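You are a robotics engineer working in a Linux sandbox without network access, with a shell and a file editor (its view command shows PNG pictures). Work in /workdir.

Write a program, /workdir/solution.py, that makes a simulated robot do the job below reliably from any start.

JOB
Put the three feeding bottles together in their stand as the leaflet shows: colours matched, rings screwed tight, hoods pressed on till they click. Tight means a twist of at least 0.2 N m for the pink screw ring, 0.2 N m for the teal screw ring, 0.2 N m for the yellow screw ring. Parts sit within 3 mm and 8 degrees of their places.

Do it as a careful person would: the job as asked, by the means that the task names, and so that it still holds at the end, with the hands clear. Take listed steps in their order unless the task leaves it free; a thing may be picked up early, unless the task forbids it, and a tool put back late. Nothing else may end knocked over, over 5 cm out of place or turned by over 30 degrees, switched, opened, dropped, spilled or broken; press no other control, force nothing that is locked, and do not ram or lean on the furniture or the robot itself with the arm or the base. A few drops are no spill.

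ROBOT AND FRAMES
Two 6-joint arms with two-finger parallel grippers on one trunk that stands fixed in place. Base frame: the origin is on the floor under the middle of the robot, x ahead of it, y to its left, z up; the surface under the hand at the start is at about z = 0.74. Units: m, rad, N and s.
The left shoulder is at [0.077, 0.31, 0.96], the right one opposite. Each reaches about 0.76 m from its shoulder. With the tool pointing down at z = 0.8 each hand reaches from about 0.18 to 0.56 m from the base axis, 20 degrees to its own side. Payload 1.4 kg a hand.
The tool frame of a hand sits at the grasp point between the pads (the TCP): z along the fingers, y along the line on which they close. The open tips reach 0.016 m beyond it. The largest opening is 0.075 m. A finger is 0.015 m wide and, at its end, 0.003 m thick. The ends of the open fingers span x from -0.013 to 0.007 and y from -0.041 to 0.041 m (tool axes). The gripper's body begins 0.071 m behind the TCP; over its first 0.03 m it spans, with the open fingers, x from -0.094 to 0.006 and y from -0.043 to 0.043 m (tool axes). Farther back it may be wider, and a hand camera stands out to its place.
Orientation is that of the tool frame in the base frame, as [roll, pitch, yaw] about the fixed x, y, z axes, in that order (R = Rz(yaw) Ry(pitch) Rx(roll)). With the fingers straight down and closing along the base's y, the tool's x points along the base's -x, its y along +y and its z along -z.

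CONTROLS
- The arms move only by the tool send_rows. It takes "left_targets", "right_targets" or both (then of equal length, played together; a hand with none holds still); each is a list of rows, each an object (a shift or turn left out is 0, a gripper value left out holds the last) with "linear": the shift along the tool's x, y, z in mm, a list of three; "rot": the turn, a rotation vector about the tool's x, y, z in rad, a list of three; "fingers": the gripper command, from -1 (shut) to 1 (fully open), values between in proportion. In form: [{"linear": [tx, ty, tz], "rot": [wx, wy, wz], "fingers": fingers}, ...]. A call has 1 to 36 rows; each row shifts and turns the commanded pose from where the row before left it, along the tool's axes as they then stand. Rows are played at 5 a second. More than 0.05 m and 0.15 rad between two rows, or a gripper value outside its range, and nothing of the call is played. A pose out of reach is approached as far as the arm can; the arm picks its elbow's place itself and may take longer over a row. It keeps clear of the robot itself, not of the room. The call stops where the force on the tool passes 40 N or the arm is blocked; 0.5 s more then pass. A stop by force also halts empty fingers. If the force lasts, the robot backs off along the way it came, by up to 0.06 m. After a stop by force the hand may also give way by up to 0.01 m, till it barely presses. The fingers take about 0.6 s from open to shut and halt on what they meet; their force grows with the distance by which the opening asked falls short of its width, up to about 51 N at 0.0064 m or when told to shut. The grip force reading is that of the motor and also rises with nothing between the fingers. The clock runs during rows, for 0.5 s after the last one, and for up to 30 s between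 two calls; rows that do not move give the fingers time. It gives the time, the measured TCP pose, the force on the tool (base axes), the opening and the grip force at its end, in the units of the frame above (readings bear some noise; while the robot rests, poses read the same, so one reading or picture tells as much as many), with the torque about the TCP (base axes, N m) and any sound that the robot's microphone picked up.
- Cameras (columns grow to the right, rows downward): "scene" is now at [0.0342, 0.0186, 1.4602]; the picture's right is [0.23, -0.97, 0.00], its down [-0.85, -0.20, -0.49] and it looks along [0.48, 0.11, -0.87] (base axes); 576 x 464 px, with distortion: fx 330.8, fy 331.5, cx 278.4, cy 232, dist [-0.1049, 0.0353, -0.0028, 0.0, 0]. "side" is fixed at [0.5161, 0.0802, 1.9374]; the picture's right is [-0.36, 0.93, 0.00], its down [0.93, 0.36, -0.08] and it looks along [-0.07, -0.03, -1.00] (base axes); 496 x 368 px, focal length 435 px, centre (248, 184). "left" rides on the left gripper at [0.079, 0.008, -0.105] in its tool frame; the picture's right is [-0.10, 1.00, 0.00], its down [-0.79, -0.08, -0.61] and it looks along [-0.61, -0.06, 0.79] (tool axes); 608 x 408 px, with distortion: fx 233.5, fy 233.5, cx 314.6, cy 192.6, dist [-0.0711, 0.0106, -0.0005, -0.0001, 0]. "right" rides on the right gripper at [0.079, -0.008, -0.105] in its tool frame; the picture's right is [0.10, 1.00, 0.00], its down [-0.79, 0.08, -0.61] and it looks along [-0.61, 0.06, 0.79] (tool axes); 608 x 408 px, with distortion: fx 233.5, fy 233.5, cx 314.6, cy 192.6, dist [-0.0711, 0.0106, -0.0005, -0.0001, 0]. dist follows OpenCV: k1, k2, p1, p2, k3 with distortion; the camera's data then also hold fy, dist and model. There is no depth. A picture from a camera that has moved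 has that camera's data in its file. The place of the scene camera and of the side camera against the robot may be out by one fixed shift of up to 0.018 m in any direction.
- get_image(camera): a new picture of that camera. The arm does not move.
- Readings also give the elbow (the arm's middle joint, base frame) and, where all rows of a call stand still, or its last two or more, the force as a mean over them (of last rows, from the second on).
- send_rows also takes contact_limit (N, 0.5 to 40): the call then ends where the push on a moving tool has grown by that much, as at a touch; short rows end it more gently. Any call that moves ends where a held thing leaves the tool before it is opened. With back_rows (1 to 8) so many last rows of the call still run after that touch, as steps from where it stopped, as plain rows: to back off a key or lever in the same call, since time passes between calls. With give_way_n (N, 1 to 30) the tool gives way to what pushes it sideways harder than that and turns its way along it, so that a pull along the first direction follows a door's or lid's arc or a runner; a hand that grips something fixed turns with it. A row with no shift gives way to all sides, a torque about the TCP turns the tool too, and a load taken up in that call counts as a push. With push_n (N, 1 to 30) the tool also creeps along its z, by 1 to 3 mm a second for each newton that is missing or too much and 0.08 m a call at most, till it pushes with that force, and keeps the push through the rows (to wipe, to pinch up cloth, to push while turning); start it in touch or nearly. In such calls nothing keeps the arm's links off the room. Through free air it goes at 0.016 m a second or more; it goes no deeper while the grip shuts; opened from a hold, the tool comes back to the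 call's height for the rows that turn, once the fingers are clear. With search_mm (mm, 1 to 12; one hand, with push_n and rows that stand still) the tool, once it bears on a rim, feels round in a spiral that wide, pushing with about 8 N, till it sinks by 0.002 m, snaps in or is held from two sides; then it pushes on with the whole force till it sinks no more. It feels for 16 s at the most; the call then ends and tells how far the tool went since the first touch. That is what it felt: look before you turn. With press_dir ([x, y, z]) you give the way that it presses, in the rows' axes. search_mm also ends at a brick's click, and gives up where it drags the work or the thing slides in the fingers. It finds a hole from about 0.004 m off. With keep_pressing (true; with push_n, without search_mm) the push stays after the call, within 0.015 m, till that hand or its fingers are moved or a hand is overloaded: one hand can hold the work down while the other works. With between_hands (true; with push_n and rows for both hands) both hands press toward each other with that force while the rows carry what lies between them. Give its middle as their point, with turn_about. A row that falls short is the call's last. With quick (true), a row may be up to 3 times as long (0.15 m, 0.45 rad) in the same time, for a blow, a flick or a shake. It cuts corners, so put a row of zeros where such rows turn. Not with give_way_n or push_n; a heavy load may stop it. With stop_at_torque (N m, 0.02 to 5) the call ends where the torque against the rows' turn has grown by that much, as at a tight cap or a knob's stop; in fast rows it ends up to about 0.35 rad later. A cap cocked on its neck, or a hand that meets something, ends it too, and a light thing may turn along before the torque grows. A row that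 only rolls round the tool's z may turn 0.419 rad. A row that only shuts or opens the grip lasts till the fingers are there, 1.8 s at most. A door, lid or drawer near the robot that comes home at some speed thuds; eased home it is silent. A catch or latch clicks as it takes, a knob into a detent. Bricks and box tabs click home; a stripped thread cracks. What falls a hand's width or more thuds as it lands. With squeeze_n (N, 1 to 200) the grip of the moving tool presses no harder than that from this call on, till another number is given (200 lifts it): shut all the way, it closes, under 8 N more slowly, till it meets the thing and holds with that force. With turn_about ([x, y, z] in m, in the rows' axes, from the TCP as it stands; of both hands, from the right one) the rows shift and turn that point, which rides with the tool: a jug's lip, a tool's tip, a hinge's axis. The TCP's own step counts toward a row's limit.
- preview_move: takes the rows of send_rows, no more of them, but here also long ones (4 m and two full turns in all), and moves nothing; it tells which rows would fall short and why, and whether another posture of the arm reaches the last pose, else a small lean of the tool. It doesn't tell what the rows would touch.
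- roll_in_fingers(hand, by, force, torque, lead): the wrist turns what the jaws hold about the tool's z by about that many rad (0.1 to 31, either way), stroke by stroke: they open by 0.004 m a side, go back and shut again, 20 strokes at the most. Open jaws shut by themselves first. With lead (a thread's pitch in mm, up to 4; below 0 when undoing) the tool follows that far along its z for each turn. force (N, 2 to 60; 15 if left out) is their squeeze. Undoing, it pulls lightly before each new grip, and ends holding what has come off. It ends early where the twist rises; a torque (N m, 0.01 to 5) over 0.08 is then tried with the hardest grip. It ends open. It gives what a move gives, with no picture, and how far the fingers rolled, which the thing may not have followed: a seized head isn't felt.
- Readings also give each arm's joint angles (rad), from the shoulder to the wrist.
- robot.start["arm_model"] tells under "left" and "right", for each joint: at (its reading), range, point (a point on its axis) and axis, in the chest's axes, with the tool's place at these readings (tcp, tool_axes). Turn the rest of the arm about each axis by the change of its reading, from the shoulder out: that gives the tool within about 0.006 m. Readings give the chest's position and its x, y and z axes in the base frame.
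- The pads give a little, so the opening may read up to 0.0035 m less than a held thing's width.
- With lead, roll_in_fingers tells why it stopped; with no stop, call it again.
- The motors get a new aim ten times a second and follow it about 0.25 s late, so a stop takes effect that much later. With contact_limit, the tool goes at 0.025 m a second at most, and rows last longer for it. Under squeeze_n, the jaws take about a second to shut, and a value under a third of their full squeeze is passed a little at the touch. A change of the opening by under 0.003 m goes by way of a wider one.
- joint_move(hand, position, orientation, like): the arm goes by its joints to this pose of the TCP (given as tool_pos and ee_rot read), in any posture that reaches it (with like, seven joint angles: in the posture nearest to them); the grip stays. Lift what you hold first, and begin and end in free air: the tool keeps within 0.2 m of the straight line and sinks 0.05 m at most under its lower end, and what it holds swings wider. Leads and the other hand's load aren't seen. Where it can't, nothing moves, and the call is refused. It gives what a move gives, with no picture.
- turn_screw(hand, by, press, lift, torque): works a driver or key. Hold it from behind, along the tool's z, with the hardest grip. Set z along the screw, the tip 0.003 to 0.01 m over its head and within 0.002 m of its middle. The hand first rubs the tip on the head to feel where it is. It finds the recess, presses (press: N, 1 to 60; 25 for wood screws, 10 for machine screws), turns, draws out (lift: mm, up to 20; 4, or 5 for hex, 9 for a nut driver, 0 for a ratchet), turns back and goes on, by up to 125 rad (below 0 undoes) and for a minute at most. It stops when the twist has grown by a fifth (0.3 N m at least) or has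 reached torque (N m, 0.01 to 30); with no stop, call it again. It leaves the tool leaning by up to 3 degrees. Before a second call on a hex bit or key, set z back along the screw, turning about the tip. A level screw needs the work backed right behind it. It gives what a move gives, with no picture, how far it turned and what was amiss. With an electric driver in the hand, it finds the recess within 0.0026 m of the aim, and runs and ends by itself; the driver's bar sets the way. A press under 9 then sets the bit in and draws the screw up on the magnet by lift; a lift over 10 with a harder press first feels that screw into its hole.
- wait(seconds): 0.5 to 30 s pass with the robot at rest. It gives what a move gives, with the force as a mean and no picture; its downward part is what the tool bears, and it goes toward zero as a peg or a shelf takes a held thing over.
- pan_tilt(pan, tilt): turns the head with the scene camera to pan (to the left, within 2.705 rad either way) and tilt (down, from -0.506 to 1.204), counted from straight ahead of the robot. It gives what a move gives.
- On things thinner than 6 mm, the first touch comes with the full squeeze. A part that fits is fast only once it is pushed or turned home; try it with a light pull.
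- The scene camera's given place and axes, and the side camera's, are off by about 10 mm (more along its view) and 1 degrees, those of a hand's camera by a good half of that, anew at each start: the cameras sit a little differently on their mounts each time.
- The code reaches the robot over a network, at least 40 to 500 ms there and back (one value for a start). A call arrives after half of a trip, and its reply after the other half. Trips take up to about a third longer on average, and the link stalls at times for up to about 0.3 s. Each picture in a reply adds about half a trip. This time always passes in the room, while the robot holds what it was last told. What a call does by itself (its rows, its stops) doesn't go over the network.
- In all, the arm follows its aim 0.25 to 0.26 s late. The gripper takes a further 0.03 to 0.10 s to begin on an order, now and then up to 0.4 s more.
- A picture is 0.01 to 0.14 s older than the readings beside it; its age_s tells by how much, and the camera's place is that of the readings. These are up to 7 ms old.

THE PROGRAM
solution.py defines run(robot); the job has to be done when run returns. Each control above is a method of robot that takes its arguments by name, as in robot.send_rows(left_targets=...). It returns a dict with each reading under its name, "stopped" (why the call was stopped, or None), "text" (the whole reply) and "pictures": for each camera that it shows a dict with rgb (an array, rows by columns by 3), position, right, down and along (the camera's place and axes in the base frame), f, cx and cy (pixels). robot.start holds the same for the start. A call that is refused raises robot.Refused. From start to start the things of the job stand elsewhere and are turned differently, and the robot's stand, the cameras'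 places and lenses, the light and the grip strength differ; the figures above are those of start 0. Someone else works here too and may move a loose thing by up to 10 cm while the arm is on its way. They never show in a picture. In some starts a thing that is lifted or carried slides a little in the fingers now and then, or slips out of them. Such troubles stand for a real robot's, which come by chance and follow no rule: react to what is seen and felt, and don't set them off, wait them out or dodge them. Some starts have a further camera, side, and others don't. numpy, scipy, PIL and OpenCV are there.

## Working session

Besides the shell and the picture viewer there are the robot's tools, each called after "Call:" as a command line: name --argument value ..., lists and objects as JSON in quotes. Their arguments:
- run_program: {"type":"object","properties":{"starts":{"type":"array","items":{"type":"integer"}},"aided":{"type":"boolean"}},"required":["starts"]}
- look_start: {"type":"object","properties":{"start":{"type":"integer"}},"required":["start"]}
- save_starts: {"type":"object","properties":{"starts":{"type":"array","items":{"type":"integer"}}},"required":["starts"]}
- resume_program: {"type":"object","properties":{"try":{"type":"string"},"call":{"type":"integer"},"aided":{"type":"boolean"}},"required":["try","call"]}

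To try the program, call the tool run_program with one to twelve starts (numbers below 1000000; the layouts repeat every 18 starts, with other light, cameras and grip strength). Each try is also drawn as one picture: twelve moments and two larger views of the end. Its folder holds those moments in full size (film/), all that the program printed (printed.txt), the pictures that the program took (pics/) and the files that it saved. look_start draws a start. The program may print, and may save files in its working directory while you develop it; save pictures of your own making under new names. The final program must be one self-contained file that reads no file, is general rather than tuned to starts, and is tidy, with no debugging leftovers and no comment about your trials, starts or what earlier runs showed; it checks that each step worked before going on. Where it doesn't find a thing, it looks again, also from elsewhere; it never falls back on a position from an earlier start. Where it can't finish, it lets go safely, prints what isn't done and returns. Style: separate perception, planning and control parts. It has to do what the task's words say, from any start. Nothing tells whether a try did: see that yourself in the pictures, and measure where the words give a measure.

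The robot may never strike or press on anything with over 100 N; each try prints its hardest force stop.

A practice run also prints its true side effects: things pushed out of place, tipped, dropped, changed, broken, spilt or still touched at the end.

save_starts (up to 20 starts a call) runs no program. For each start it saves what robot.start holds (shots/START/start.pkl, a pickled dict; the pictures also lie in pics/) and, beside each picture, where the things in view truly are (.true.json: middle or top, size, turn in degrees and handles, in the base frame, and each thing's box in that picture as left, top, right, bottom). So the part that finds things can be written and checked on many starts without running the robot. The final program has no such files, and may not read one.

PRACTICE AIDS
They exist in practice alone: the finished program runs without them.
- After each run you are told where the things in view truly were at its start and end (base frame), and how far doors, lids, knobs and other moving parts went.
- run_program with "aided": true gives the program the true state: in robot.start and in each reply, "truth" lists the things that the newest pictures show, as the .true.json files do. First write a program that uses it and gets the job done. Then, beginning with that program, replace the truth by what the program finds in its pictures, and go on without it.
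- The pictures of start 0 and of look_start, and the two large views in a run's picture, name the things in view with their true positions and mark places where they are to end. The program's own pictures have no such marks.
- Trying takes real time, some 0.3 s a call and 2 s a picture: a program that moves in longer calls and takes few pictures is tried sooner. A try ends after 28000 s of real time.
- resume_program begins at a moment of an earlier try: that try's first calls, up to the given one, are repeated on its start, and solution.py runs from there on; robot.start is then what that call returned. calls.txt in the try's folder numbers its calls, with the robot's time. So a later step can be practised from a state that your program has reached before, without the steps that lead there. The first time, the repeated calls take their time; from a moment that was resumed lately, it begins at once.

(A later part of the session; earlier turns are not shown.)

View /workdir/v/a.png

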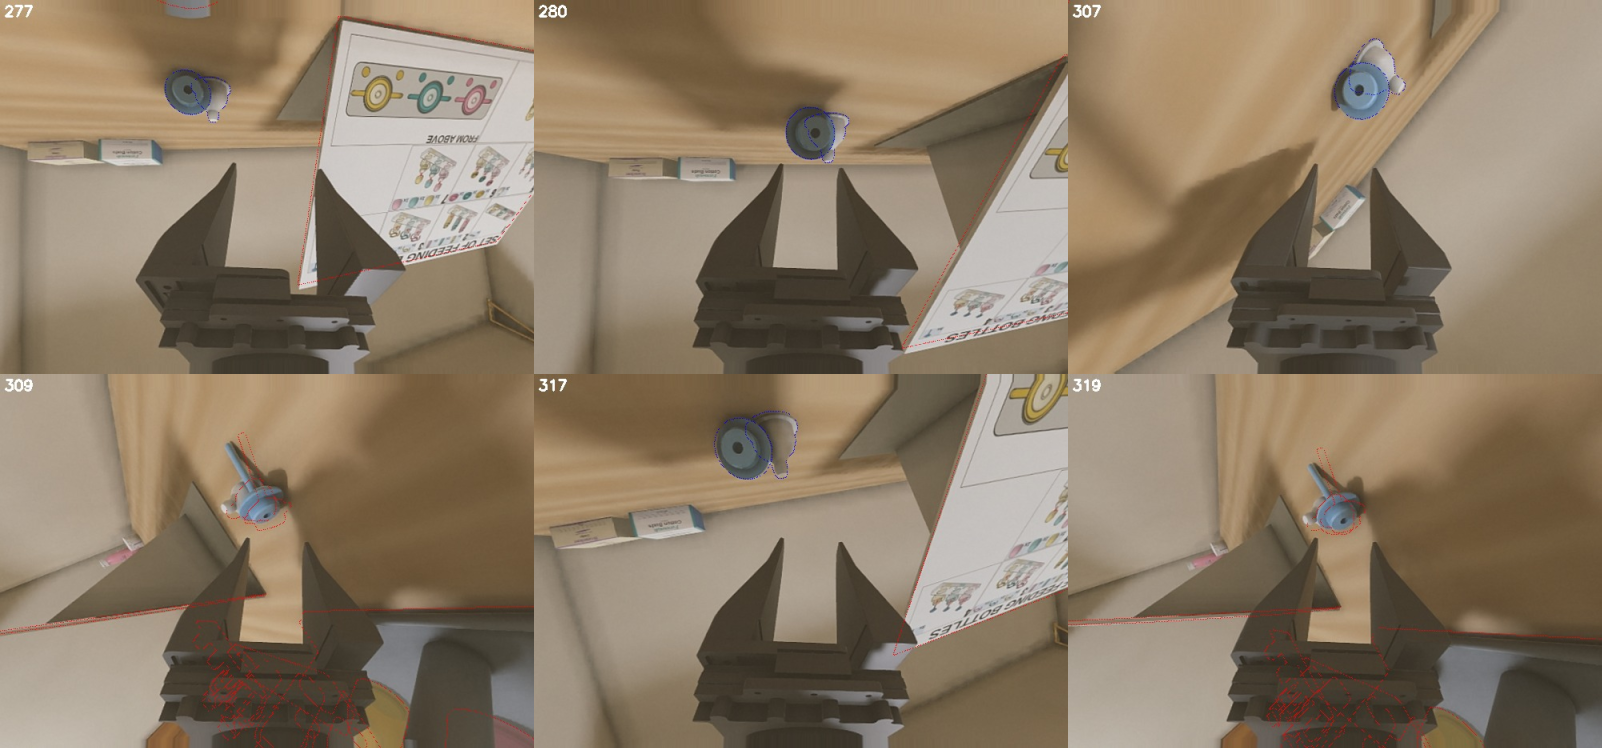

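```bash
cd /workdir && cat cfg.json && wc -l src/*.py && cat src/a_base.py
```

```text
{"exp":"x1.py"}
   313 src/a_base.py
   896 src/b_see.py
   466 src/c_plan.py
   168 src/d_control.py
   528 src/e_job.py
     4 src/z_debug.py
  2375 total
"""Put three feeding bottles together in their stand, in the order of the leaflet.

Models      geometry, arm kinematics and the shapes of the robot and of the things
Perception  colour classes, outline fitting, and one Kalman filter over things, arms and cameras
Planning    a height map for collisions; grasps, views, relay spots and paths
Control     arm motion with friction compensation, pressing and gripping
Job         the steps of the leaflet, each one checked before the next

Lengths are in metres unless given with MM; poses are 4 x 4 matrices in the base frame.
"""
from collections import Counter, namedtuple
from copy import copy
from dataclasses import dataclass, replace
from functools import cached_property, lru_cache
from itertools import permutations, product

import cv2
import numpy as np
from scipy import ndimage
from scipy.spatial.transform import Rotation

# ======================================================================================
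# Models: geometry
# ======================================================================================

MM = 0.001
DEG = np.pi / 180
X, Y, Z = np.eye(3)
TABLE = 0.74
HANDS = ("left", "right")
COLOURS = ("pink", "teal", "yellow")
STEPS = ("bottle", "collar", "straw", "teat", "ring", "hood")

inv = np.linalg.inv


def norm(vectors):
    return np.linalg.norm(vectors, axis=-1)


def shift(vectors):
    """Pose(s) that only translate."""
    vectors = np.asarray(vectors, float)
    out = np.zeros(vectors.shape[:-1] + (4, 4)) + np.eye(4)
    out[..., :3, 3] = vectors
    return out


def spin(axis, angles):
    """Pose(s) that only turn about a unit axis."""
    angles = np.asarray(angles, float)[..., None, None]
    x, y, z = axis
    cross = np.array([[0, -z, y, 0], [z, 0, -x, 0], [-y, x, 0, 0], [0, 0, 0, 0]])
    return np.eye(4) + np.sin(angles) * cross + (1 - np.cos(angles)) * (cross @ cross)


def small_move(delta):
    """The pose made of a shift and a rotation vector."""
    out = shift(delta[:3])
    out[:3, :3] = cv2.Rodrigues(np.array(delta[3:], float))[0]
    return out


def delta_of(pose):
    """The shift and the rotation vector of a pose."""
    return np.r_[pose[:3, 3], Rotation.from_matrix(pose[:3, :3]).as_rotvec()]


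def about(point, motion):
    """The motion(s) carried out about a point instead of the origin."""
    return shift(point) @ motion @ shift(-point)


def carry(poses, points):
    """Points (n, 3) taken through one pose or through many."""
    return points @ np.swapaxes(poses[..., :3, :3], -1, -2) + poses[..., None, :3, 3]


def adjoint(pose):
    """Takes a small move in the pose's own axes to the same move in the base frame."""
    out = np.zeros((6, 6))
    out[:3, :3] = out[3:, 3:] = pose[:3, :3]
    out[:3, 3:] = np.cross(pose[:3, 3], pose[:3, :3].T).T
    return out


def tilt_of(pose):
    return np.arccos(np.clip(pose[..., 2, 2], -1, 1))


def yaw_of(pose):
    return np.arctan2(pose[..., 1, 0], pose[..., 0, 0])


def wrap(angle, period=2 * np.pi):
    return (angle + period / 2) % period - period / 2


def ramp(value, low, high):
    return np.clip((value - low) / (high - low), 0, 1)


def resample(values, at, wanted):
    return np.stack([np.interp(wanted, at, column) for column in values.T], 1)


def combine(*choices):
    """All products that take one pose from each choice."""
    out = np.eye(4)[None]
    for choice in choices:
        out = (out[:, None] @ np.reshape(choice, (1, -1, 4, 4))).reshape(-1, 4, 4)
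    return out


DOWN = spin(Y, np.pi)
PRESS = np.r_[-Z, 0, 0, 0]

# ======================================================================================
# Models: arm kinematics
# ======================================================================================

ARM_BASE = {"left": np.array([0.06, 0.3, 0.96]), "right": np.array([0.06, -0.3, 0.96])}
LINKS = shift([[0, 0, 0], [0.02, 0, 0], [0, 0, 0.264], [0.245, 0, 0.06], [0.074, 0, 0], [0, 0, 0]])
JOINT_AXES = np.array([Z, Y, Y, Y, Z, X])
TOOL_LINK = shift([0.1663, 0, -0.044]) @ spin(Y, np.pi / 2)
STRAIGHT_ELBOW = -np.arctan2(0.245, 0.06)
JOINT_LOW = np.array([-2.5, -1.53, STRAIGHT_ELBOW + 0.1, -1.53, -1.53, -2.05])
JOINT_HIGH = np.array([2.5, 2.05, 1.48, 1.53, 1.53, 2.05])
COMPLIANCE = np.array([0.0135, 0.0135, 0.0135, 0.1085, 0.1085, 0.1085])
LINK_MASSES = np.array([0, 1.4, 1.0, 0.45, 0.4, 0.6])
MASS_CENTRES = np.array([[0, 0, 0], [0, 0, 0.132], [0.1225, 0, 0.03], [0.037, 0, 0], [0.02, 0, 0], [0.08, 0, -0.005]])


def link_frames(joints):
    """Frames of the six links and of the tool, (..., 7, 4, 4), from the arm's base."""
    frames, pose = [], np.eye(4)
    for i in range(6):
        pose = pose @ LINKS[i] @ spin(JOINT_AXES[i], joints[..., i])
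        frames.append(pose)
    return np.stack(frames + [pose @ TOOL_LINK], axis=-3)


def solve_joints(tools):
    """Elbow-up joint angles for tool pose(s) given from the arm's base; NaN where too far."""
    hand = tools @ inv(TOOL_LINK)
    wrist = hand[..., :3, 3]
    swing = np.arctan2(wrist[..., 1], wrist[..., 0])
    axes = spin(Z, -swing) @ hand
    pitch = np.arctan2(-axes[..., 2, 0], axes[..., 0, 0])
    out = np.hypot(wrist[..., 0], wrist[..., 1]) - 0.02 - 0.074 * np.cos(pitch)
    up = wrist[..., 2] + 0.074 * np.sin(pitch)
    upper, fore, span = 0.264, np.hypot(0.245, 0.06), np.hypot(out, up)
    with np.errstate(invalid="ignore"):
        shoulder = np.arctan2(out, up) - np.arccos((upper**2 + span**2 - fore**2) / (2 * upper * span))
        elbow = np.pi - np.arccos((upper**2 + fore**2 - span**2) / (2 * upper * fore)) + STRAIGHT_ELBOW
    return np.stack([swing, shoulder, elbow, pitch - shoulder - elbow, np.arcsin(np.clip(axes[..., 1, 0], -1, 1)),
                     np.arctan2(-axes[..., 1, 2], axes[..., 1, 1])], axis=-1)


def joint_lines(frames):
    """A point on each joint's axis, and the axes."""
    return frames[..., :6, :3, 3], (frames[..., :6, :3, :3] @ JOINT_AXES[..., None])[..., 0]


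def yielding(joints, point, wrench):
    """How far the joints' commands have to lead for the tool to exert a force and a moment at a point (from the arm's base)."""
    origins, axes = joint_lines(link_frames(joints))
    motions = np.concatenate([np.cross(axes, point[..., None, :] - origins), axes], -1)
    return COMPLIANCE * (motions * wrench[..., None, :]).sum(-1)


def gravity_torques(joints):
    frames = link_frames(joints)
    origins, axes = joint_lines(frames)
    centres = origins + (frames[:6, :3, :3] @ MASS_CENTRES[..., None])[..., 0]
    borne = np.triu(np.tile(LINK_MASSES, (6, 1)))
    moments = borne @ centres - borne.sum(1)[:, None] * origins
    return 9.81 * (moments[:, 0] * axes[:, 1] - moments[:, 1] * axes[:, 0])


# ======================================================================================
# Models: shapes, as lists of convex pieces (the builders take millimetres)
# ======================================================================================

# colour None is the thing's own; a flat piece lies under all else; only sharp pieces give outlines
Piece = namedtuple("Piece", "points colour flat sharp", defaults=(None, False, True))


class Shape:
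    def __init__(self, pieces, centre=0.0):
        self.pieces = [piece._replace(points=(piece.points - centre * Z) * MM) for piece in pieces]
        self.points = np.concatenate([piece.points for piece in self.pieces])
        self.starts = np.cumsum([0] + [len(piece.points) for piece in self.pieces])
        self.radius = norm(self.points).max()


def revolve(profile, angles):
    return np.array([(r * np.cos(a), r * np.sin(a), z) for r, z in profile for a in angles])


def solid(profile, at=(0, 0), **looks):
    return Piece(revolve(profile, np.arange(32) * np.pi / 16) + (*at, 0), **looks)


def hoop(profile):
    return [Piece(revolve(profile, (2 * i + np.arange(3)) * np.pi / 16)) for i in range(16)]


def block(xs, ys, zs, **looks):
    return Piece(np.array(list(product(xs, ys, zs)), float), **looks)


def rod(path, radius):
    """A round rod along a path of (x, z) points."""
    ball = radius * revolve([(np.cos(a), np.sin(a)) for a in np.arange(-2, 3) * 0.6], np.arange(10) * np.pi / 5)
    return [Piece(np.r_[ball + (a[0], 0, a[1]), ball + (b[0], 0, b[1])]) for a, b in zip(path, path[1:])]


def slab(length, width, heights, corner, **looks):
    core = [(x, y, 0) for x in np.linspace(-1, 1, 13) for y in np.linspace(-1, 1, 5) if max(abs(x), abs(y)) == 1]
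    core = np.array(core) * (length / 2 - corner, width / 2 - corner, 0)
    post = revolve([(corner, z) for z in heights], np.arange(12) * np.pi / 6)
    return Piece((core[:, None] + post).reshape(-1, 3), flat=True, **looks)


def tray(length, width, fixtures):
    """A rimmed tray with round fixtures, each given as x, y, radius and height."""
    x, y = length / 2, width / 2
    rims = [block((s * x, s * (x - 4)), (7 - y, y - 7), (0, 11.5), flat=True) for s in (-1, 1)]
    rims += [block((7 - x, x - 7), (s * y, s * (y - 4)), (0, 11.5), flat=True) for s in (-1, 1)]
    return [slab(length, width, (0, 4), 10)] + rims + [solid([(r, 4), (r, h)], at, sharp=False) for *at, r, h in fixtures]


WELLS = {"pink": (-125, 5), "teal": (0, 5), "yellow": (125, 5)}
LEAFLET_LEAN = spin(Y, 30 * DEG)
HANDLE = [(29, 51.7), (42.1, 51.5), (50, 43.3), (51.9, 27.5), (47.8, 13), (43.4, 5.2)]
SHAPES = {
    "bottle": Shape([solid([(26.4, 0.5), (27.6, 2.5), (27.4, 95.5), (24.6, 99.5), (21, 103)]),
                     solid([(21.3, 103), (21.3, 123.4)])], 62),
    "collar": Shape(hoop([(22.2, 48.1), (28.1, 48.1), (28.1, 54.8), (22.2, 54.8)])
                    + rod(HANDLE, 4) + rod([(-x, z) for x, z in HANDLE], 4), 28),
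    "straw": Shape([solid([(3.4, z), (3.4, z + 20)]) for z in (0.7, 20, 40)]
                   + [solid([(7.2, 60), (15.8, 65), (18, 70)]), solid([(20.7, 70), (20.7, 72)]),
                      solid([(14, 72), (12.5, 81.7)])], 41),
    "teat": Shape([solid([(21.3, 0.4), (21.3, 2.5)]), solid([(17.3, 2.5), (17.8, 12), (14.8, 19), (7, 26)]),
                   solid([(6.5, 26), (5.9, 34.5), (4.6, 38.4), (3.5, 39.5)])], 20),
    "ring": Shape(hoop([(23, 0.3), (28.3, 0.3), (28.3, 13.5), (24.7, 19.8), (17.6, 19.8), (17.6, 17.6)]), 10),
    "hood": Shape([solid([(27.1, 0), (27.2, 10), (26.1, 28.6)]),
                   solid([(26.1, 28.6), (20.8, 42.4), (12.8, 49.8), (0, 52)])], 26),
    "stand": Shape([slab(370.3, 85, [27.7], 12), slab(370, 85, (0, 27), 12, sharp=False)]
                   + [solid([(23, 17)], at, colour=colour, sharp=False) for colour, at in WELLS.items()]
                   + [solid([(7.2, 28)], (at[0] + side, -28.9), colour=colour)
                      for colour, at in WELLS.items() for side in (-36, 36)]),
    "tube tray": Shape(tray(319, 265, [(x, y, r, h) for y in (-88, 0, 88) for x, r, h in
                                       ((120, 17.3, 67), (41, 19, 9.5), (-38, 9, 9.5), (-117.5, 16, 9.5))])),
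    "post tray": Shape(tray(299, 234, [(x, y, r, h) for x in (-92, 0, 92) for y, r, h in
                                       ((46.6, 25.5, 54), (46.6, 20, 64), (-70.4, 31, 12))])),
    "leaflet": Shape([Piece(carry(LEAFLET_LEAN, block((0, 1), (-211, 211), (z, z + 10)).points)) for z in range(0, 300, 10)]),
}

# cross-sections of a finger: z, x of its back, x of its front, thickness
FINGER = [(16, -4.1, 5.9, 2.5), (12, -9.3, 5.9, 3.6), (-7.3, -23.2, 6.1, 6.5), (-24, -32.8, 6.3, 12.5),
          (-38, -43.1, 6.4, 18.6), (-46, -62, 6.5, 22), (-54, -94, 6.5, 23), (-62, -94, 6.5, 23)]
CAMERA_AT = np.array([79.0, 0, -105])


def finger_pieces(gap, sections):
    def section(side, z, back, front, thickness):
        return [(x, side * (gap / 2 + y), z) for x in (back, front) for y in (0, thickness)]
    return [Piece(np.array(section(side, *a) + section(side, *b)))
            for side in (-1, 1) for a, b in zip(sections, sections[1:])]


@lru_cache(None)
def gripper_shape(gap):
    """What a hand's camera sees of its gripper at an opening in millimetres."""
    body = finger_pieces(gap, FINGER[4:]) + [block((-20, 6), (-46, 46), (-68, -52)), block((-94, 6), (-46, 46), (-84, -68)),
                                             block((-74, -14), (-30, 30), (-135, -84))]
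    return Shape(finger_pieces(gap + 0.5, FINGER[:5]) + [piece._replace(sharp=False) for piece in body])


# how a thing may rest on a level surface: tilt about its x axis, spread of that tilt (degrees) and of its height (mm)
UPRIGHT, PROPPED, PERCHED = (0, 0.4, 0.4), (20, 10, 3), (0, 12, 6)
RESTS = {
    "bottle": [UPRIGHT, (90, 3, 3)],
    "collar": [(0, 4, 4), (60, 9, 4), (180, 5, 3)],
    "straw": [(78, 5, 3), (180, 3, 2)],
    "teat": [UPRIGHT, PROPPED, (114, 8, 3)],
    "ring": [UPRIGHT, PROPPED, (180, 6, 2)],
    "hood": [UPRIGHT, PROPPED, (95, 8, 3), (170, 10, 3)],
}
# height of each part's centre over the centre of its bottle, once in place
SEATS = {"collar": 17.3 * MM, "straw": 33 * MM, "teat": 84 * MM, "ring": 59 * MM, "hood": 90 * MM}
BOTTLE_IN_WELL = 68 * MM
RING_ON_THREAD = 65 * MM
HOOD_ON_RING = 95 * MM
THREAD_PITCH = 4 * MM
THREAD_TURN = 535 * DEG
TIGHT = 0.35

# heights over a part's resting place: clear of all, about to touch, as far as the fingers take it, and still good;
# and how far aside it is tried again if it catches
Entry = namedtuple("Entry", "clear touch aim good aside")
ENTRIES = {kind: Entry(*np.array(lengths) * MM) for kind, lengths in {
    "bottle": (40, 29, -3, 11, 3.2), "collar": (45, 27, 2, 14, 0), "straw": (84, 30, 14, 24, 5),
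    "teat": (28, 15, 1, 7, 2.5), "ring": (60, 17, 0, 5, 2.2), "hood": (48, 9, -1, 3, 2.5)}.items()}


def usual_rests(kind):
    return RESTS.get(kind, [UPRIGHT])[:2 if kind == "collar" else 1]
```

```bash
cd /workdir && cat src/c_plan.py
```

```text
# ======================================================================================
# Planning: collisions
# ======================================================================================

def lattice(xs, ys, zs, step):
    return np.array(list(product(*(np.linspace(a, b, 1 + int(np.ceil((b - a) / step))) for a, b in (xs, ys, zs)))))


def finger_section(z):
    """Back, front and thickness of a finger at a depth along the tool's z, all in millimetres."""
    depths, *columns = np.array(FINGER[::-1]).T
    return [np.interp(z, depths, column) for column in columns]


def hand_cloud():
    """Points on the shut gripper, and the way each one goes as it opens."""
    finger = np.concatenate([lattice((back, front), (0, thickness), (z, z), 16)
                             for z in (16, 12, 6, 0, -7, -15, -24, -31, -38, -46, -54)
                             for back, front, thickness in [finger_section(z)]])
    body = np.concatenate([lattice((-94, 6), (-46, 46), (-70, -70), 20), lattice((20, 60), (-10, 10), (-104, -104), 20),
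                           lattice((-9, 15), (-16, 16), (-18, 8), 16) + CAMERA_AT,
                           revolve([(33, z) for z in (-90, -112, -135)], np.arange(8) * np.pi / 4) - 44 * X])
    sides = np.repeat([0.5, -0.5, 0], [len(finger), len(finger), len(body)])
    return np.r_[finger, finger * (1, -1, 1), body] * MM, sides[:, None] * Y


HAND_CLOUD, HAND_OPENING = hand_cloud()
WRIST_CLOUD = lattice((-35, 110), (-42, 42), (-38, 100), 45) * MM
FOREARM_CLOUD = lattice((60, 210), (-38, 38), (20, 20), 38) * MM
ROOMY = 26 * MM
# one arm waits in this posture while the other works
PARKED = {"left": np.array([0.5, -0.6, 0.1, 0.9, 0, 0]), "right": np.array([0, -0.6, 0.1, 0.9, 0, 0])}


class Terrain:
    """A height map of all that stands still, widened step by step to give rough distances."""

    CELL = 2 * MM
    CORNER = np.array([-0.05, -0.75])
    SIZE = np.array([600, 925])
    WIDENINGS = (1, 1, 2, 3, 5)
    DISTANCES = np.float32([-1, 1 * MM, 3 * MM, 6 * MM, 11 * MM, 19 * MM])
    TRUNK = block((-50, 165), (-500, 500), (0, 850)).points * MM

    def __init__(self, world, leave_out=(), towers=None):
        """With towers, the bottles are taken to stand in their wells already, up to that height."""
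        table, half = world.table
        solids = [carry(table, block((-1, 1), (side * half[1], side * 1.5), (0, 2)).points) for side in (-1, 1)]
        for thing in world.things:
            if thing.known and thing not in leave_out and not isinstance(thing.parent, Tool):
                solids += np.split(carry(thing.pose, thing.shape.points), thing.shape.starts[1:-1])
        if towers:
            solids += [world.well(colour)[:3, 3] * (1, 1, 0) + solid([(0.03, towers)]).points for colour in COLOURS]
        levels = [np.full(self.SIZE, TABLE, np.float32)]
        for points in sorted(solids + [self.TRUNK], key=lambda points: points[:, 2].max()):
            cells = ((points[:, :2] - self.CORNER) / self.CELL * 16).astype(np.int32)[:, ::-1]
            cv2.fillConvexPoly(levels[0], cv2.convexHull(cells), max(points[:, 2].max(), TABLE), shift=4)
        for cells in self.WIDENINGS:
            disc = np.hypot(*np.ogrid[-cells:cells + 1, -cells:cells + 1]) < cells + 0.3
            levels.append(cv2.dilate(levels[-1], disc.view(np.uint8)))
        self.levels = np.stack(levels, -1)

    def heights(self, points):
        cells = np.clip((points[..., :2] - self.CORNER) / self.CELL + 0.5, 0, self.SIZE - 1).astype(np.int32)
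        return self.levels[cells[..., 0], cells[..., 1]]

    def clearance(self, points, upward=1.0):
        """The least distance of each cloud of points from the terrain; headroom counts upward times."""
        headroom = (points[..., 2:].astype(np.float32) - self.heights(points)).min(-2)
        return np.minimum(np.maximum(upward * headroom, self.DISTANCES).min(-1), ROOMY)


# ======================================================================================
# Planning: ways to hold each part
# ======================================================================================

@dataclass(frozen=True)
class Site:
    """A place on a part at which the fingers may close, in millimetres and degrees."""
    at: tuple
    width: float
    opening: float
    tip: float
    cost: float = 0.0
    seat_tilt: float = -1.0
    turn: float = 0.0
    roll: float = 0.0
    floored: bool = False

    @property
    def contact(self):
        """The site as seen from the tool."""
        return np.array([-2, 0, 16 - self.tip]) * MM

    @property
    def frame(self):
        return shift(np.array(self.at) * MM) @ spin(Z, self.turn * DEG) @ spin(X, self.roll * DEG)

    def squared(self, pose):
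        """A part's pose from the tool once the pads have centred it and turned it square to themselves."""
        site = pose @ self.frame
        squaring = about(site[:3, 3], small_move(np.r_[0, 0, 0, np.cross(site[:3, 1], Y)]))
        return shift(-site[1, 3] * Y) @ squaring @ pose

    def grasp(self, tilt):
        """The tool's pose on the part. Its tips pass the site by tip; if floored, they go no lower when tilted."""
        corners = np.array([(x, 0, z) for z, *xs, _ in FINGER[:3] for x in xs]) * MM - self.contact
        lift = self.floored * max((corners @ (np.sin(tilt), 0, np.cos(tilt))).max() - self.tip * MM, 0)
        ahead = self.floored * 2.5 * MM * np.sin(tilt)
        return self.frame @ shift((ahead, 0, lift)) @ spin(Y, -tilt) @ DOWN @ shift(-self.contact)

    def fouls(self, points):
        """Whether points of the part, given from the tool, meet the gripper anywhere but at the pads."""
        x, y, z = points.T / MM
        back, front, thickness = finger_section(z)
        beside = (abs(y) > self.width / 2 + 2) & (abs(y) < self.opening / 2 + thickness + 2)
        return (((beside | (z < -48)) & (z < 17.5) & (x > back - 1.5) & (x < front + 1.5)).any()
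                or norm(points / MM - CAMERA_AT).min() < 22)


SITES = {
    "bottle": [Site((0, 0, 26), 55, 75, tip=16, seat_tilt=100),
               Site((0, 0, 52), 42.6, 66, tip=8, cost=2, seat_tilt=100, floored=True)],
    "collar": [*(Site((0, 0, 23.5), 56, 75, tip=8, cost=abs(turn) / 30, seat_tilt=60, turn=turn)
                 for turn in range(-30, 31, 15)),
               *(Site((0, 0, 23.5), 56, 66, tip=5, cost=2.5, seat_tilt=60, turn=turn) for turn in (-57, -46, 46, 57)),
               *(Site((48, 0, 17), 8, 30, tip=8, cost=4, seat_tilt=75, turn=turn) for turn in (0, 180)),
               *(Site((49.8, 0, -7.7), 9, 22, tip=6, cost=4, seat_tilt=90, turn=90 * side, roll=16 * side) for side in (-1, 1)),
               *(Site((radius * np.cos(angle * DEG), radius * np.sin(angle * DEG), 23.5), width, 26, tip=6, cost=3,
                      turn=angle + side, roll=roll) for angle in (45, 68, 90, 112, 135) for side in (-90, 90)
                 for roll, radius, width in ((-90, 25, 7), (0, 24, 9), (90, 25, 7)))],
    "straw": [Site((0, 0, 30), 41.4, 62, tip=10, seat_tilt=100),
              Site((0, 0, 30), 41.4, 52, tip=7, cost=2, seat_tilt=100),
              Site((0, 0, 37), 26.5, 42, tip=4, cost=5, seat_tilt=60, floored=True),
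              *(Site((0, 0, height), 6.8, 26, tip=6, cost=cost) for height, cost in ((6, 3), (-5, 4))),
              *(Site((0, 11, 30), 21, 38, tip=5, cost=4, turn=90 + roll, roll=roll) for roll in (-90, 90))],
    "teat": [Site((0, 0, -8.5), 35.6, 58, tip=7.5, seat_tilt=66, floored=True),
             Site((0, 0, 12.5), 12.4, 36, tip=6, cost=3, floored=True)],
    "ring": [Site((0, 0, -0.5), 56.6, 75, tip=6, seat_tilt=48, floored=True),
             Site((0, 0, -0.5), 56.6, 66, tip=6, cost=2, seat_tilt=48, floored=True)],
    "hood": [Site((0, 0, -8), 54, 75, tip=10, seat_tilt=42, floored=True),
             Site((0, 0, 6), 52.6, 75, tip=10, cost=2, floored=True)],
}
SQUEEZE = {"bottle": 40, "collar": 40, "straw": 15, "teat": 12, "ring": 30, "hood": 30}


def symmetries(kind):
    """The turns that leave a part looking the same."""
    return spin(Z, np.linspace(0, 2 * np.pi, 2 if kind == "collar" else 48, endpoint=False))


Holds = namedtuple("Holds", "sites poses costs seatable")


@lru_cache(None)
def holds(kind):
    """All holds on a kind of part; poses[hold, turn] runs over the part's symmetries."""
    mix = np.random.default_rng(0)
    body = np.concatenate([mix.dirichlet(np.full(len(piece.points), 1 / len(piece.points)), 400) @ piece.points
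                           for piece in SHAPES[kind].pieces])
    found = [(site, site.grasp(tilt * DEG), site.cost + (tilt / 60) ** 2, abs(tilt) <= site.seat_tilt)
             for site in SITES[kind] for tilt in range(-132, 133, 12 if site.roll or site.cost > 2.5 and kind == "collar" else 6)]
    sites, poses, costs, seatable = zip(*[hold for hold in found if not hold[0].fouls(carry(inv(hold[1]), body))])
    return Holds(sites, symmetries(kind) @ np.array(poses)[:, None], np.array(costs), np.array(seatable))


# ======================================================================================
# Planning: grasps, relays, views and paths
# ======================================================================================

class Trouble(Exception):
    """A step did not work out; the job looks again and tries anew."""


def backed_off(tools, distance):
    """Tool pose(s) raised in the plane of the pads."""
    way = Z - tools[..., 2, 1, None] * tools[..., :3, 1]
    return shift(distance * way / norm(way)[..., None]) @ tools


def posture_cost(joints):
    """Grows as joint readings near their ends, a straight elbow or a locked wrist; infinite past them."""
    spare = np.minimum(joints - JOINT_LOW, JOINT_HIGH - joints).min(-1)
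    bend, side = joints[..., 2] - STRAIGHT_ELBOW, abs(joints[..., 4])
    cost = (2 * ramp(spare, 0.3, 0.05) ** 2 + 2.5 * ramp(bend, 0.6, 0.15) ** 2 + 3 * ramp(side, 0.3, 1.4) ** 2
            + 0.15 * joints[..., 5] ** 2 + 3 * ramp(joints[..., 1], -0.3, -0.9))
    return np.where((spare > 0.04) & (side < 1.4) & (abs(joints[..., 0]) < 1.45), cost, np.inf)


def densify(joints, step):
    way = np.r_[0, np.cumsum(abs(np.diff(joints, axis=0)).max(1))]
    return resample(joints, way, np.linspace(0, way[-1], 2 + int(way[-1] / step)))


def press_limit(joints, wrench=PRESS):
    """How hard an arm can press before its command leads it so far that it counts as blocked."""
    tools = link_frames(joints)[:, -1, :3, 3]
    led = link_frames(joints + yielding(joints, tools, 15 * wrench))[:, -1, :3, 3]
    return 15 * GREATEST_LEAD / norm(led - tools)


def wedging(centre, side, share=1.0):
    """The motion that leans a bottle to a side, on the edge of its bottom, until it wedges in its well."""
    edge = centre * (1, 1, 0) + (TABLE + 6 * MM) * Z + 26.4 * MM * side
    return about(edge, spin(np.cross(Z, side), share * 6.5 * DEG))


def holding(side, press, moment=0.0):
    """The force that presses a leant bottle onto the edge of its bottom, and the moment that wedges it."""
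    return np.r_[press * (0.1 * side - Z), moment * np.cross(Z, side)]


GREATEST_LEAD = 0.085
STROKE_OPENING = 0.07
Stroke = namedtuple("Stroke", "merit hand start angle press side")


class Planner:
    def __init__(self, world):
        self.world = world
        self.random = np.random.default_rng(1)

    def clearance(self, terrain, hand, joints, gap, upward=1.0, load=None):
        """How far the arm, with its load, stays from everything else at each of several postures."""
        frames = self.world.tools[hand].frames(joints)
        gripper = carry(frames[:, 6], HAND_CLOUD + np.reshape(gap, (-1, 1, 1)) * HAND_OPENING)
        clouds = [gripper, carry(frames[:, 3], WRIST_CLOUD), carry(frames[:, 2], FOREARM_CLOUD)]
        if load is not None:
            clouds.append(carry(frames[:, 6] @ load.local, load.shape.points[:: 1 + len(load.shape.points) // 120]))
        other = HANDS[hand == "left"]
        own, others = frames[:, 2:, None, :3, 3], self.world.tools[other].frames(PARKED[other])[:, :3, 3]
        from_self = np.minimum(norm(own - others).min((1, 2)) - 0.15, frames[:, 3:, 0, 3].min(1) - 0.11)
        return np.minimum(terrain.clearance(np.concatenate(clouds, 1), upward), from_self)

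    def costs(self, terrain, hand, tools, gaps, lift=0.03):
        """What it costs to bring the open fingers to each tool pose and to lift them away again."""
        tool, layout = self.world.tools[hand], tools.shape[:-2]
        tools, gaps = tools.reshape(-1, 4, 4), np.broadcast_to(gaps, layout).ravel()
        out = np.where((abs(tools[:, 2, 1]) < 0.75) & (tools[:, 2, 2] < 0.2), 6 * tools[:, 2, 1] ** 2, np.inf)
        for weight, distance in ((1.0, 0.0), (0.3, lift)):
            chosen = np.flatnonzero(np.isfinite(out))
            joints = tool.solve(backed_off(tools[chosen], distance))
            out[chosen] += weight * posture_cost(joints - tool.offset)
            joints, chosen = joints[np.isfinite(out[chosen])], chosen[np.isfinite(out[chosen])]
            for first in range(0, len(chosen), 500):
                batch = slice(first, first + 500)
                room = self.clearance(terrain, hand, joints[batch], gaps[chosen[batch]], upward=4.0)
                out[chosen[batch]] += np.where(room > 2 * MM, weight * 1.5 * (ROOMY / np.maximum(room, MM) - 1), np.inf)
        return out.reshape(layout)

    def relay_poses(self, terrain, part, tilts):
        """Poses in which a part could be set down on free table, to be taken up anew."""
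        def free(points, level):
            return (terrain.heights(points)[..., level] < TABLE + MM) & (self.world.inside_table(points) > 0.015)

        spots = lattice((0.24, 0.62), (-0.4, 0.75), (TABLE, TABLE), 0.012)
        spots = spots[free(spots, 5)]
        around = revolve([(radius, 0) for radius in (0.04, 0.055, 0.07, 0.09)], np.arange(24) * np.pi / 12)
        merits = free(spots[:, None] + around, 2).mean(1) - np.maximum(*(norm(spots - base) for base in ARM_BASE.values()))
        poses = []
        for tilt in tilts:
            yaws = np.arange(0, 360 if tilt else 360 / len(symmetries(part.kind)), 45)
            for rest in spin(Z, yaws * DEG) @ spin(X, tilt * DEG):
                points = carry(rest, part.shape.points)
                merit = np.where(free(spots[:, None] + points[:: len(points) // 60], 4).all(1), merits, -np.inf)
                for _ in range(3 if len(yaws) > 1 else 6):
                    if np.isfinite(merit.max()):
                        spot = spots[np.argmax(merit)]
                        poses.append(shift(spot - points[:, 2].min() * Z) @ rest)
                        merit[norm(spots - spot) < 0.09] = -np.inf
        return np.reshape(poses, (-1, 4, 4))

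    def nearest_rest(self, hand, part, gap):
        """The most nearly upright pose in which a held part can touch down on free table."""
        terrain = Terrain(self.world)
        poses = combine(self.relay_poses(terrain, part, range(0, 181, 15)), symmetries(part.kind)[::1 + 2 * (part.kind != "collar")])
        costs = self.costs(terrain, hand, poses @ inv(part.local), gap)
        if not np.isfinite(costs).any():
            raise Trouble(f"no place to put the {part}")
        return poses[np.argmin(costs + 20 * tilt_of(poses))]

    def open_view(self, hand, load):
        """Where a hand's camera shows neither its own gripper nor its load."""
        camera, gripper = self.world.cameras[hand], self.world.grippers[hand]
        hidden = (~camera.picture.valid).astype(np.uint8)
        for thing in filter(None, (gripper, load)):
            for patch in sketch(camera.picture, thing.shape, None, inv(camera.local) @ thing.local):
                cv2.fillConvexPoly(hidden, patch.pixels.astype(np.int32), 1)
        hidden[[0, -1]] = hidden[:, [0, -1]] = 1
        return ~grow(hidden.view(bool), 10)

    def view(self, hand, points, gap, load=None, near=None, subject=(), distance=0.17, used=()):
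        """Joints at which a hand's camera sees points from a distance: near a tool pose, away from the eyes used."""
        tool, camera, uniform = self.world.tools[hand], self.world.cameras[hand], self.random.uniform
        centre, count = points.mean(0), 1500
        heading = np.arctan2(*(centre - ARM_BASE[hand])[1::-1])
        tools = (shift(centre + uniform((-0.17, -0.17, distance - 0.15), (0.17, 0.17, distance + 0.03), (count, 3)))
                 @ spin(Z, heading + uniform(-2, 2, count)) @ spin(Y, uniform(-1.1, 0.3, count))
                 @ spin(X, uniform(-0.5, 0.5, count)) @ DOWN)
        if near is not None:
            tools = np.r_[tools, shift(uniform((-0.08, -0.08, 0.01), (0.08, 0.08, 0.13), (count, 3))) @ near
                          @ spin(X, uniform(-0.3, 0.3, count)) @ spin(Y, uniform(-0.3, 0.3, count))]
        joints = tool.solve(tools)
        costs = 0.15 * posture_cost(joints - tool.offset) + (0.5 * norm(joints - tool.joints) if near is None
                                                             else 2 * norm(joints - np.nan_to_num(tool.solve(near))))
        tools, joints, costs = (values[np.isfinite(costs)] for values in (tools, joints, costs))
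        eyes = (tools @ camera.local)[:, None, :3, 3]
        shown = pick_pixels(self.open_view(hand, load), camera.picture.to_pixels(carry(inv(tools @ camera.local), points)))
        rays = points + np.linspace(0.05, 0.8, 16)[:, None, None, None] * (eyes - points)
        shown &= (rays[..., 2] > Terrain(self.world, subject).heights(rays)[..., 0]).all(0)
        costs += 8 * (1 - shown.mean(1)) + 3 * abs(norm(eyes[:, 0] - centre) / distance - 1)
        for eye in used:
            costs += 3 * ramp(norm(eyes[:, 0] - eye), 0.12, 0.02)
        best = np.argsort(costs)[:400]
        room = self.clearance(Terrain(self.world), hand, joints[best], gap, load=load)
        if not (room > 0.018).any():
            raise Trouble("no free view")
        return joints[best[room > 0.018][0]]

    def path(self, hand, goal, gap, load=None):
        """Closely spaced joints from here to a goal: straight if that is free, else up, across and down."""
        tool, terrain = self.world.tools[hand], Terrain(self.world)

        def climb(joints, height, stray):
            pose = tool.frames(joints)[-1]
            *drift, pitch = stray * self.random.normal((-0.02, 0, 0, -0.3), (0.05, 0.05, 0, 0.35))
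            rises = np.arange(0, height - pose[2, 3], 0.015)[1:, None]
            pitching = about(pose[:3, 3], spin(spin(Z, joints[0])[:3, 1], pitch * ramp(rises[:, 0], 0, 0.12)))
            steps = tool.solve(shift(rises * Z + ramp(rises, 0.03, 0.12) * drift) @ pitching @ pose)
            steps = steps[np.isfinite(steps).all(1)] - tool.offset
            return np.vstack([joints, np.clip(steps, JOINT_LOW + 0.04, JOINT_HIGH - 0.04) + tool.offset])

        # a load is carried low, so that it does not fall far if it slips
        heights = np.arange(min(tool.position[2], tool.frames(goal)[-1, 2, 3], 1.0), 1.13, 0.025)
        trials = sorted(product(heights, range(8)), key=lambda trial: trial[0] + (0.012 if load else 0.3) * trial[1])
        best = np.inf, np.inf, None
        for count, (height, variant) in enumerate(trials):
            joints = densify(np.r_[climb(tool.joints, height, variant > 0), climb(goal, height, variant > 0)[::-1]], 0.025)
            room = self.clearance(terrain, hand, joints, gap, load=load)
            way = np.r_[0, np.cumsum(norm(np.diff(tool.frames(joints)[:, -1, :3, 3], axis=0)))]
            lack = (np.minimum(ROOMY, np.minimum(room[0] + 0.3 * way, room[-1] + 0.3 * (way[-1] - way))) - room).max()
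            best = min(best, (way[-1] + 50 * lack, lack, joints), key=lambda tried: tried[0])
            if best[1] < np.interp(count, (10, 30), (3, 8)) * MM:
                break
        if best[1] > 21 * MM:
            raise Trouble("no free path")
        return best[2]

    def stroke(self, hand, ring, angle, press, side):
        """The best way to turn a ring or hood clockwise by up to an angle, pressed down and leant to a side."""
        options, tool = holds(ring.kind), self.world.tools[hand]
        usable = options.seatable & np.array([site is SITES[ring.kind][0] for site in options.sites])
        tools = shift(ring.position) @ options.poses[usable, ::-1]
        terrain, leant = Terrain(self.world, self.world.parts_at(ring.pose)), wedging(ring.position, side) @ tools
        costs = self.costs(terrain, hand, np.array([tools, leant]), STROKE_OPENING).max(0)
        costs += 6 * (tools[..., :3, 1] @ np.cross(Z, side)) ** 2
        strength = np.zeros(costs.shape)
        strength[costs < 14] = press_limit(tool.solve(leant[costs < 14]), holding(side, 1))
        step, best = 2 * np.pi / tools.shape[1], Stroke(-np.inf, hand, None, 0, 0, side)
        weakest, dearest = strength, costs
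        for steps in range(1, 1 + min(int(np.ceil(angle / step)), 26)):
            jump = norm(tool.solve(np.roll(tools, -steps, 1)) - tool.solve(np.roll(tools, 1 - steps, 1))) > 0.45
            weakest = np.minimum(weakest, np.roll(strength, -steps, 1)) * ~jump
            dearest = np.maximum(dearest, np.roll(costs, -steps, 1))
            turn = min(steps * step, angle)
            merit = np.where(weakest > 0, np.log(turn) + 3 * np.minimum(weakest / press, 1) - 0.08 * dearest, -np.inf)
            index = np.unravel_index(np.argmax(merit), merit.shape)
            if merit[index] > best.merit:
                start = shift(-ring.position) @ tools[index]
                best = Stroke(merit[index], hand, start, turn, min(weakest[index], press), side)
        return best


Pick = namedtuple("Pick", "cost hand site grasp")


class Route:
    """The cheapest way of a part to its seat: straight there, or set down on the table and taken anew."""

    RELAY_COST = 5.0
    SKEWS = [(x * DEG, z * DEG) for x in range(-30, 31, 10) for z in range(-30, 31, 10) if 0 < np.hypot(x, z) < 33]

    def __init__(self, planner, part, seat, when="now"):
        """When is "now", "later" (once the earlier steps are done) or "early" (to a relay that will be in reach later)."""
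        self.planner, self.part, self.seat, self.holds = planner, part, seat, holds(part.kind)
        world, self.early = planner.world, when == "early"
        gone = [part] + [other for other in world.parts if when == "later" and STEPS.index(other.kind) < STEPS.index(part.kind)]
        towers = None if when == "now" else max(seat[2, 3] + part.shape.points[:, 2].max(), TABLE + 0.13)
        self.around_relays = Terrain(world, gone, towers)
        self.terrain = Terrain(world, gone) if self.early else self.around_relays
        self.around_seat = Terrain(world, gone + world.parts_at(seat))
        self.gaps = np.array([[site.opening * MM] for site in self.holds.sites])
        self.entry = ENTRIES[part.kind].clear
        self.seating = {hand: self._reach(self.around_seat, hand, seat[None], self.holds.seatable, lift=self.entry)[0]
                        for hand in HANDS}

    def _reach(self, terrain, hand, poses, wanted=slice(None), stride=1, **options):
        """The cost of each hold on the part at each of its poses."""
        out = np.full((len(poses), len(self.gaps)), np.inf)
        tools = poses[:, None, None] @ self.holds.poses[wanted, ::stride]
        out[:, wanted] = self.planner.costs(terrain, hand, tools, self.gaps[wanted], **options).min(2)
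        return out

    @cached_property
    def relays(self):
        """The relay poses, the cost from each to the seat, and for each hand the cost onward from each hold."""
        poses = self.planner.relay_poses(self.around_relays, self.part, [rest[0] for rest in usual_rests(self.part.kind)])
        shaky = (self.part.kind == "collar") & (tilt_of(poses) < 0.5)
        reach = {hand: self._reach(self.around_relays, hand, poses, stride=1 if self.part.kind == "collar" else 3)
                 for hand in HANDS}
        onward = self.seating
        for _ in range(2):
            rest = np.min([(reach[hand] + self.holds.costs + onward[hand]).min(1) for hand in HANDS], 0)
            rest += self.RELAY_COST * (1 + 2 * shaky)
            onward = {hand: np.vstack([self.seating[hand], reach[hand] + rest[:, None]]).min(0) for hand in HANDS}
        if self.early:
            onward = {hand: (reach[hand] + rest[:, None]).min(0, initial=np.inf) for hand in HANDS}
        return poses, rest, onward

    def picks(self, skews):
        """For each hand and skew: the best grasp of each hold on the part where it lies, and its cost."""
        contacts = np.array([[site.contact] for site in self.holds.sites])
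        widths = np.array([[site.width * MM] for site in self.holds.sites])
        for hand, (x, z) in product(HANDS, skews):
            if norm(self.part.position - ARM_BASE[hand]) < 0.85:
                grasps = self.holds.poses @ about(contacts, spin(X, x) @ spin(Z, z))
                tools = self.part.pose @ grasps
                costs = self.planner.costs(self.terrain, hand, tools, self.gaps) + self.holds.costs[:, None] + 20 * np.hypot(x, z)
                if self.planner.world.parts_at(self.part.pose):
                    costs += np.minimum(self.planner.costs(self.terrain, hand, tools, widths), 25)
                for tool in self.part.tried_grasps:
                    costs += 4 * ramp(np.linalg.norm(tools - tool, axis=(2, 3)), 0.7, 0.2)
                yield hand, grasps[np.arange(len(grasps)), costs.argmin(1)], costs.min(1)

    def best_pick(self, ready=None):
        def cheapest(onward):
            found = [Pick(np.inf, None, None, None)]
            for hand, grasps, costs in picks:
                total = costs + onward[hand] - 2 * (hand == ready)
                found.append(Pick(total.min(), hand, self.holds.sites[total.argmin()], grasps[total.argmin()]))
            return min(found, key=lambda pick: pick.cost)

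        def easiest():
            return min((costs.min() for *_, costs in picks), default=np.inf)

        picks = list(self.picks([(0, 0)]))
        if easiest() > 11:
            picks += self.picks(self.SKEWS)
        direct = cheapest(self.seating)
        return cheapest(self.relays[2]) if self.early or direct.cost > easiest() + self.RELAY_COST + 2 else direct

    def best_goal(self, hand, site):
        """Where to take the part as it lies in the hand: a pose, and whether that is its seat."""
        def cheapest(terrain, poses, extra, **options):
            poses = poses[:, None] @ symmetries(self.part.kind)
            costs = self.planner.costs(terrain, hand, poses @ inv(self.part.local), site.opening * MM, **options) + extra
            return (costs.min(), poses.reshape(-1, 4, 4)[np.argmin(costs)]) if costs.size else (np.inf, None)

        fit_to_seat = site.seat_tilt > 0 and np.pi - tilt_of(self.part.local) < (site.seat_tilt + 10) * DEG
        seated = cheapest(self.around_seat, self.seat[None], 0 if fit_to_seat and not self.early else np.inf, lift=self.entry)
        relayed = cheapest(self.terrain, self.relays[0], self.relays[1][:, None]) if seated[0] > self.RELAY_COST + 2 else seated
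        if min(seated[0], relayed[0]) == np.inf:
            return self.planner.nearest_rest(hand, self.part, site.opening * MM), False
        return (seated[1], True) if seated[0] <= relayed[0] else (relayed[1], False)
```

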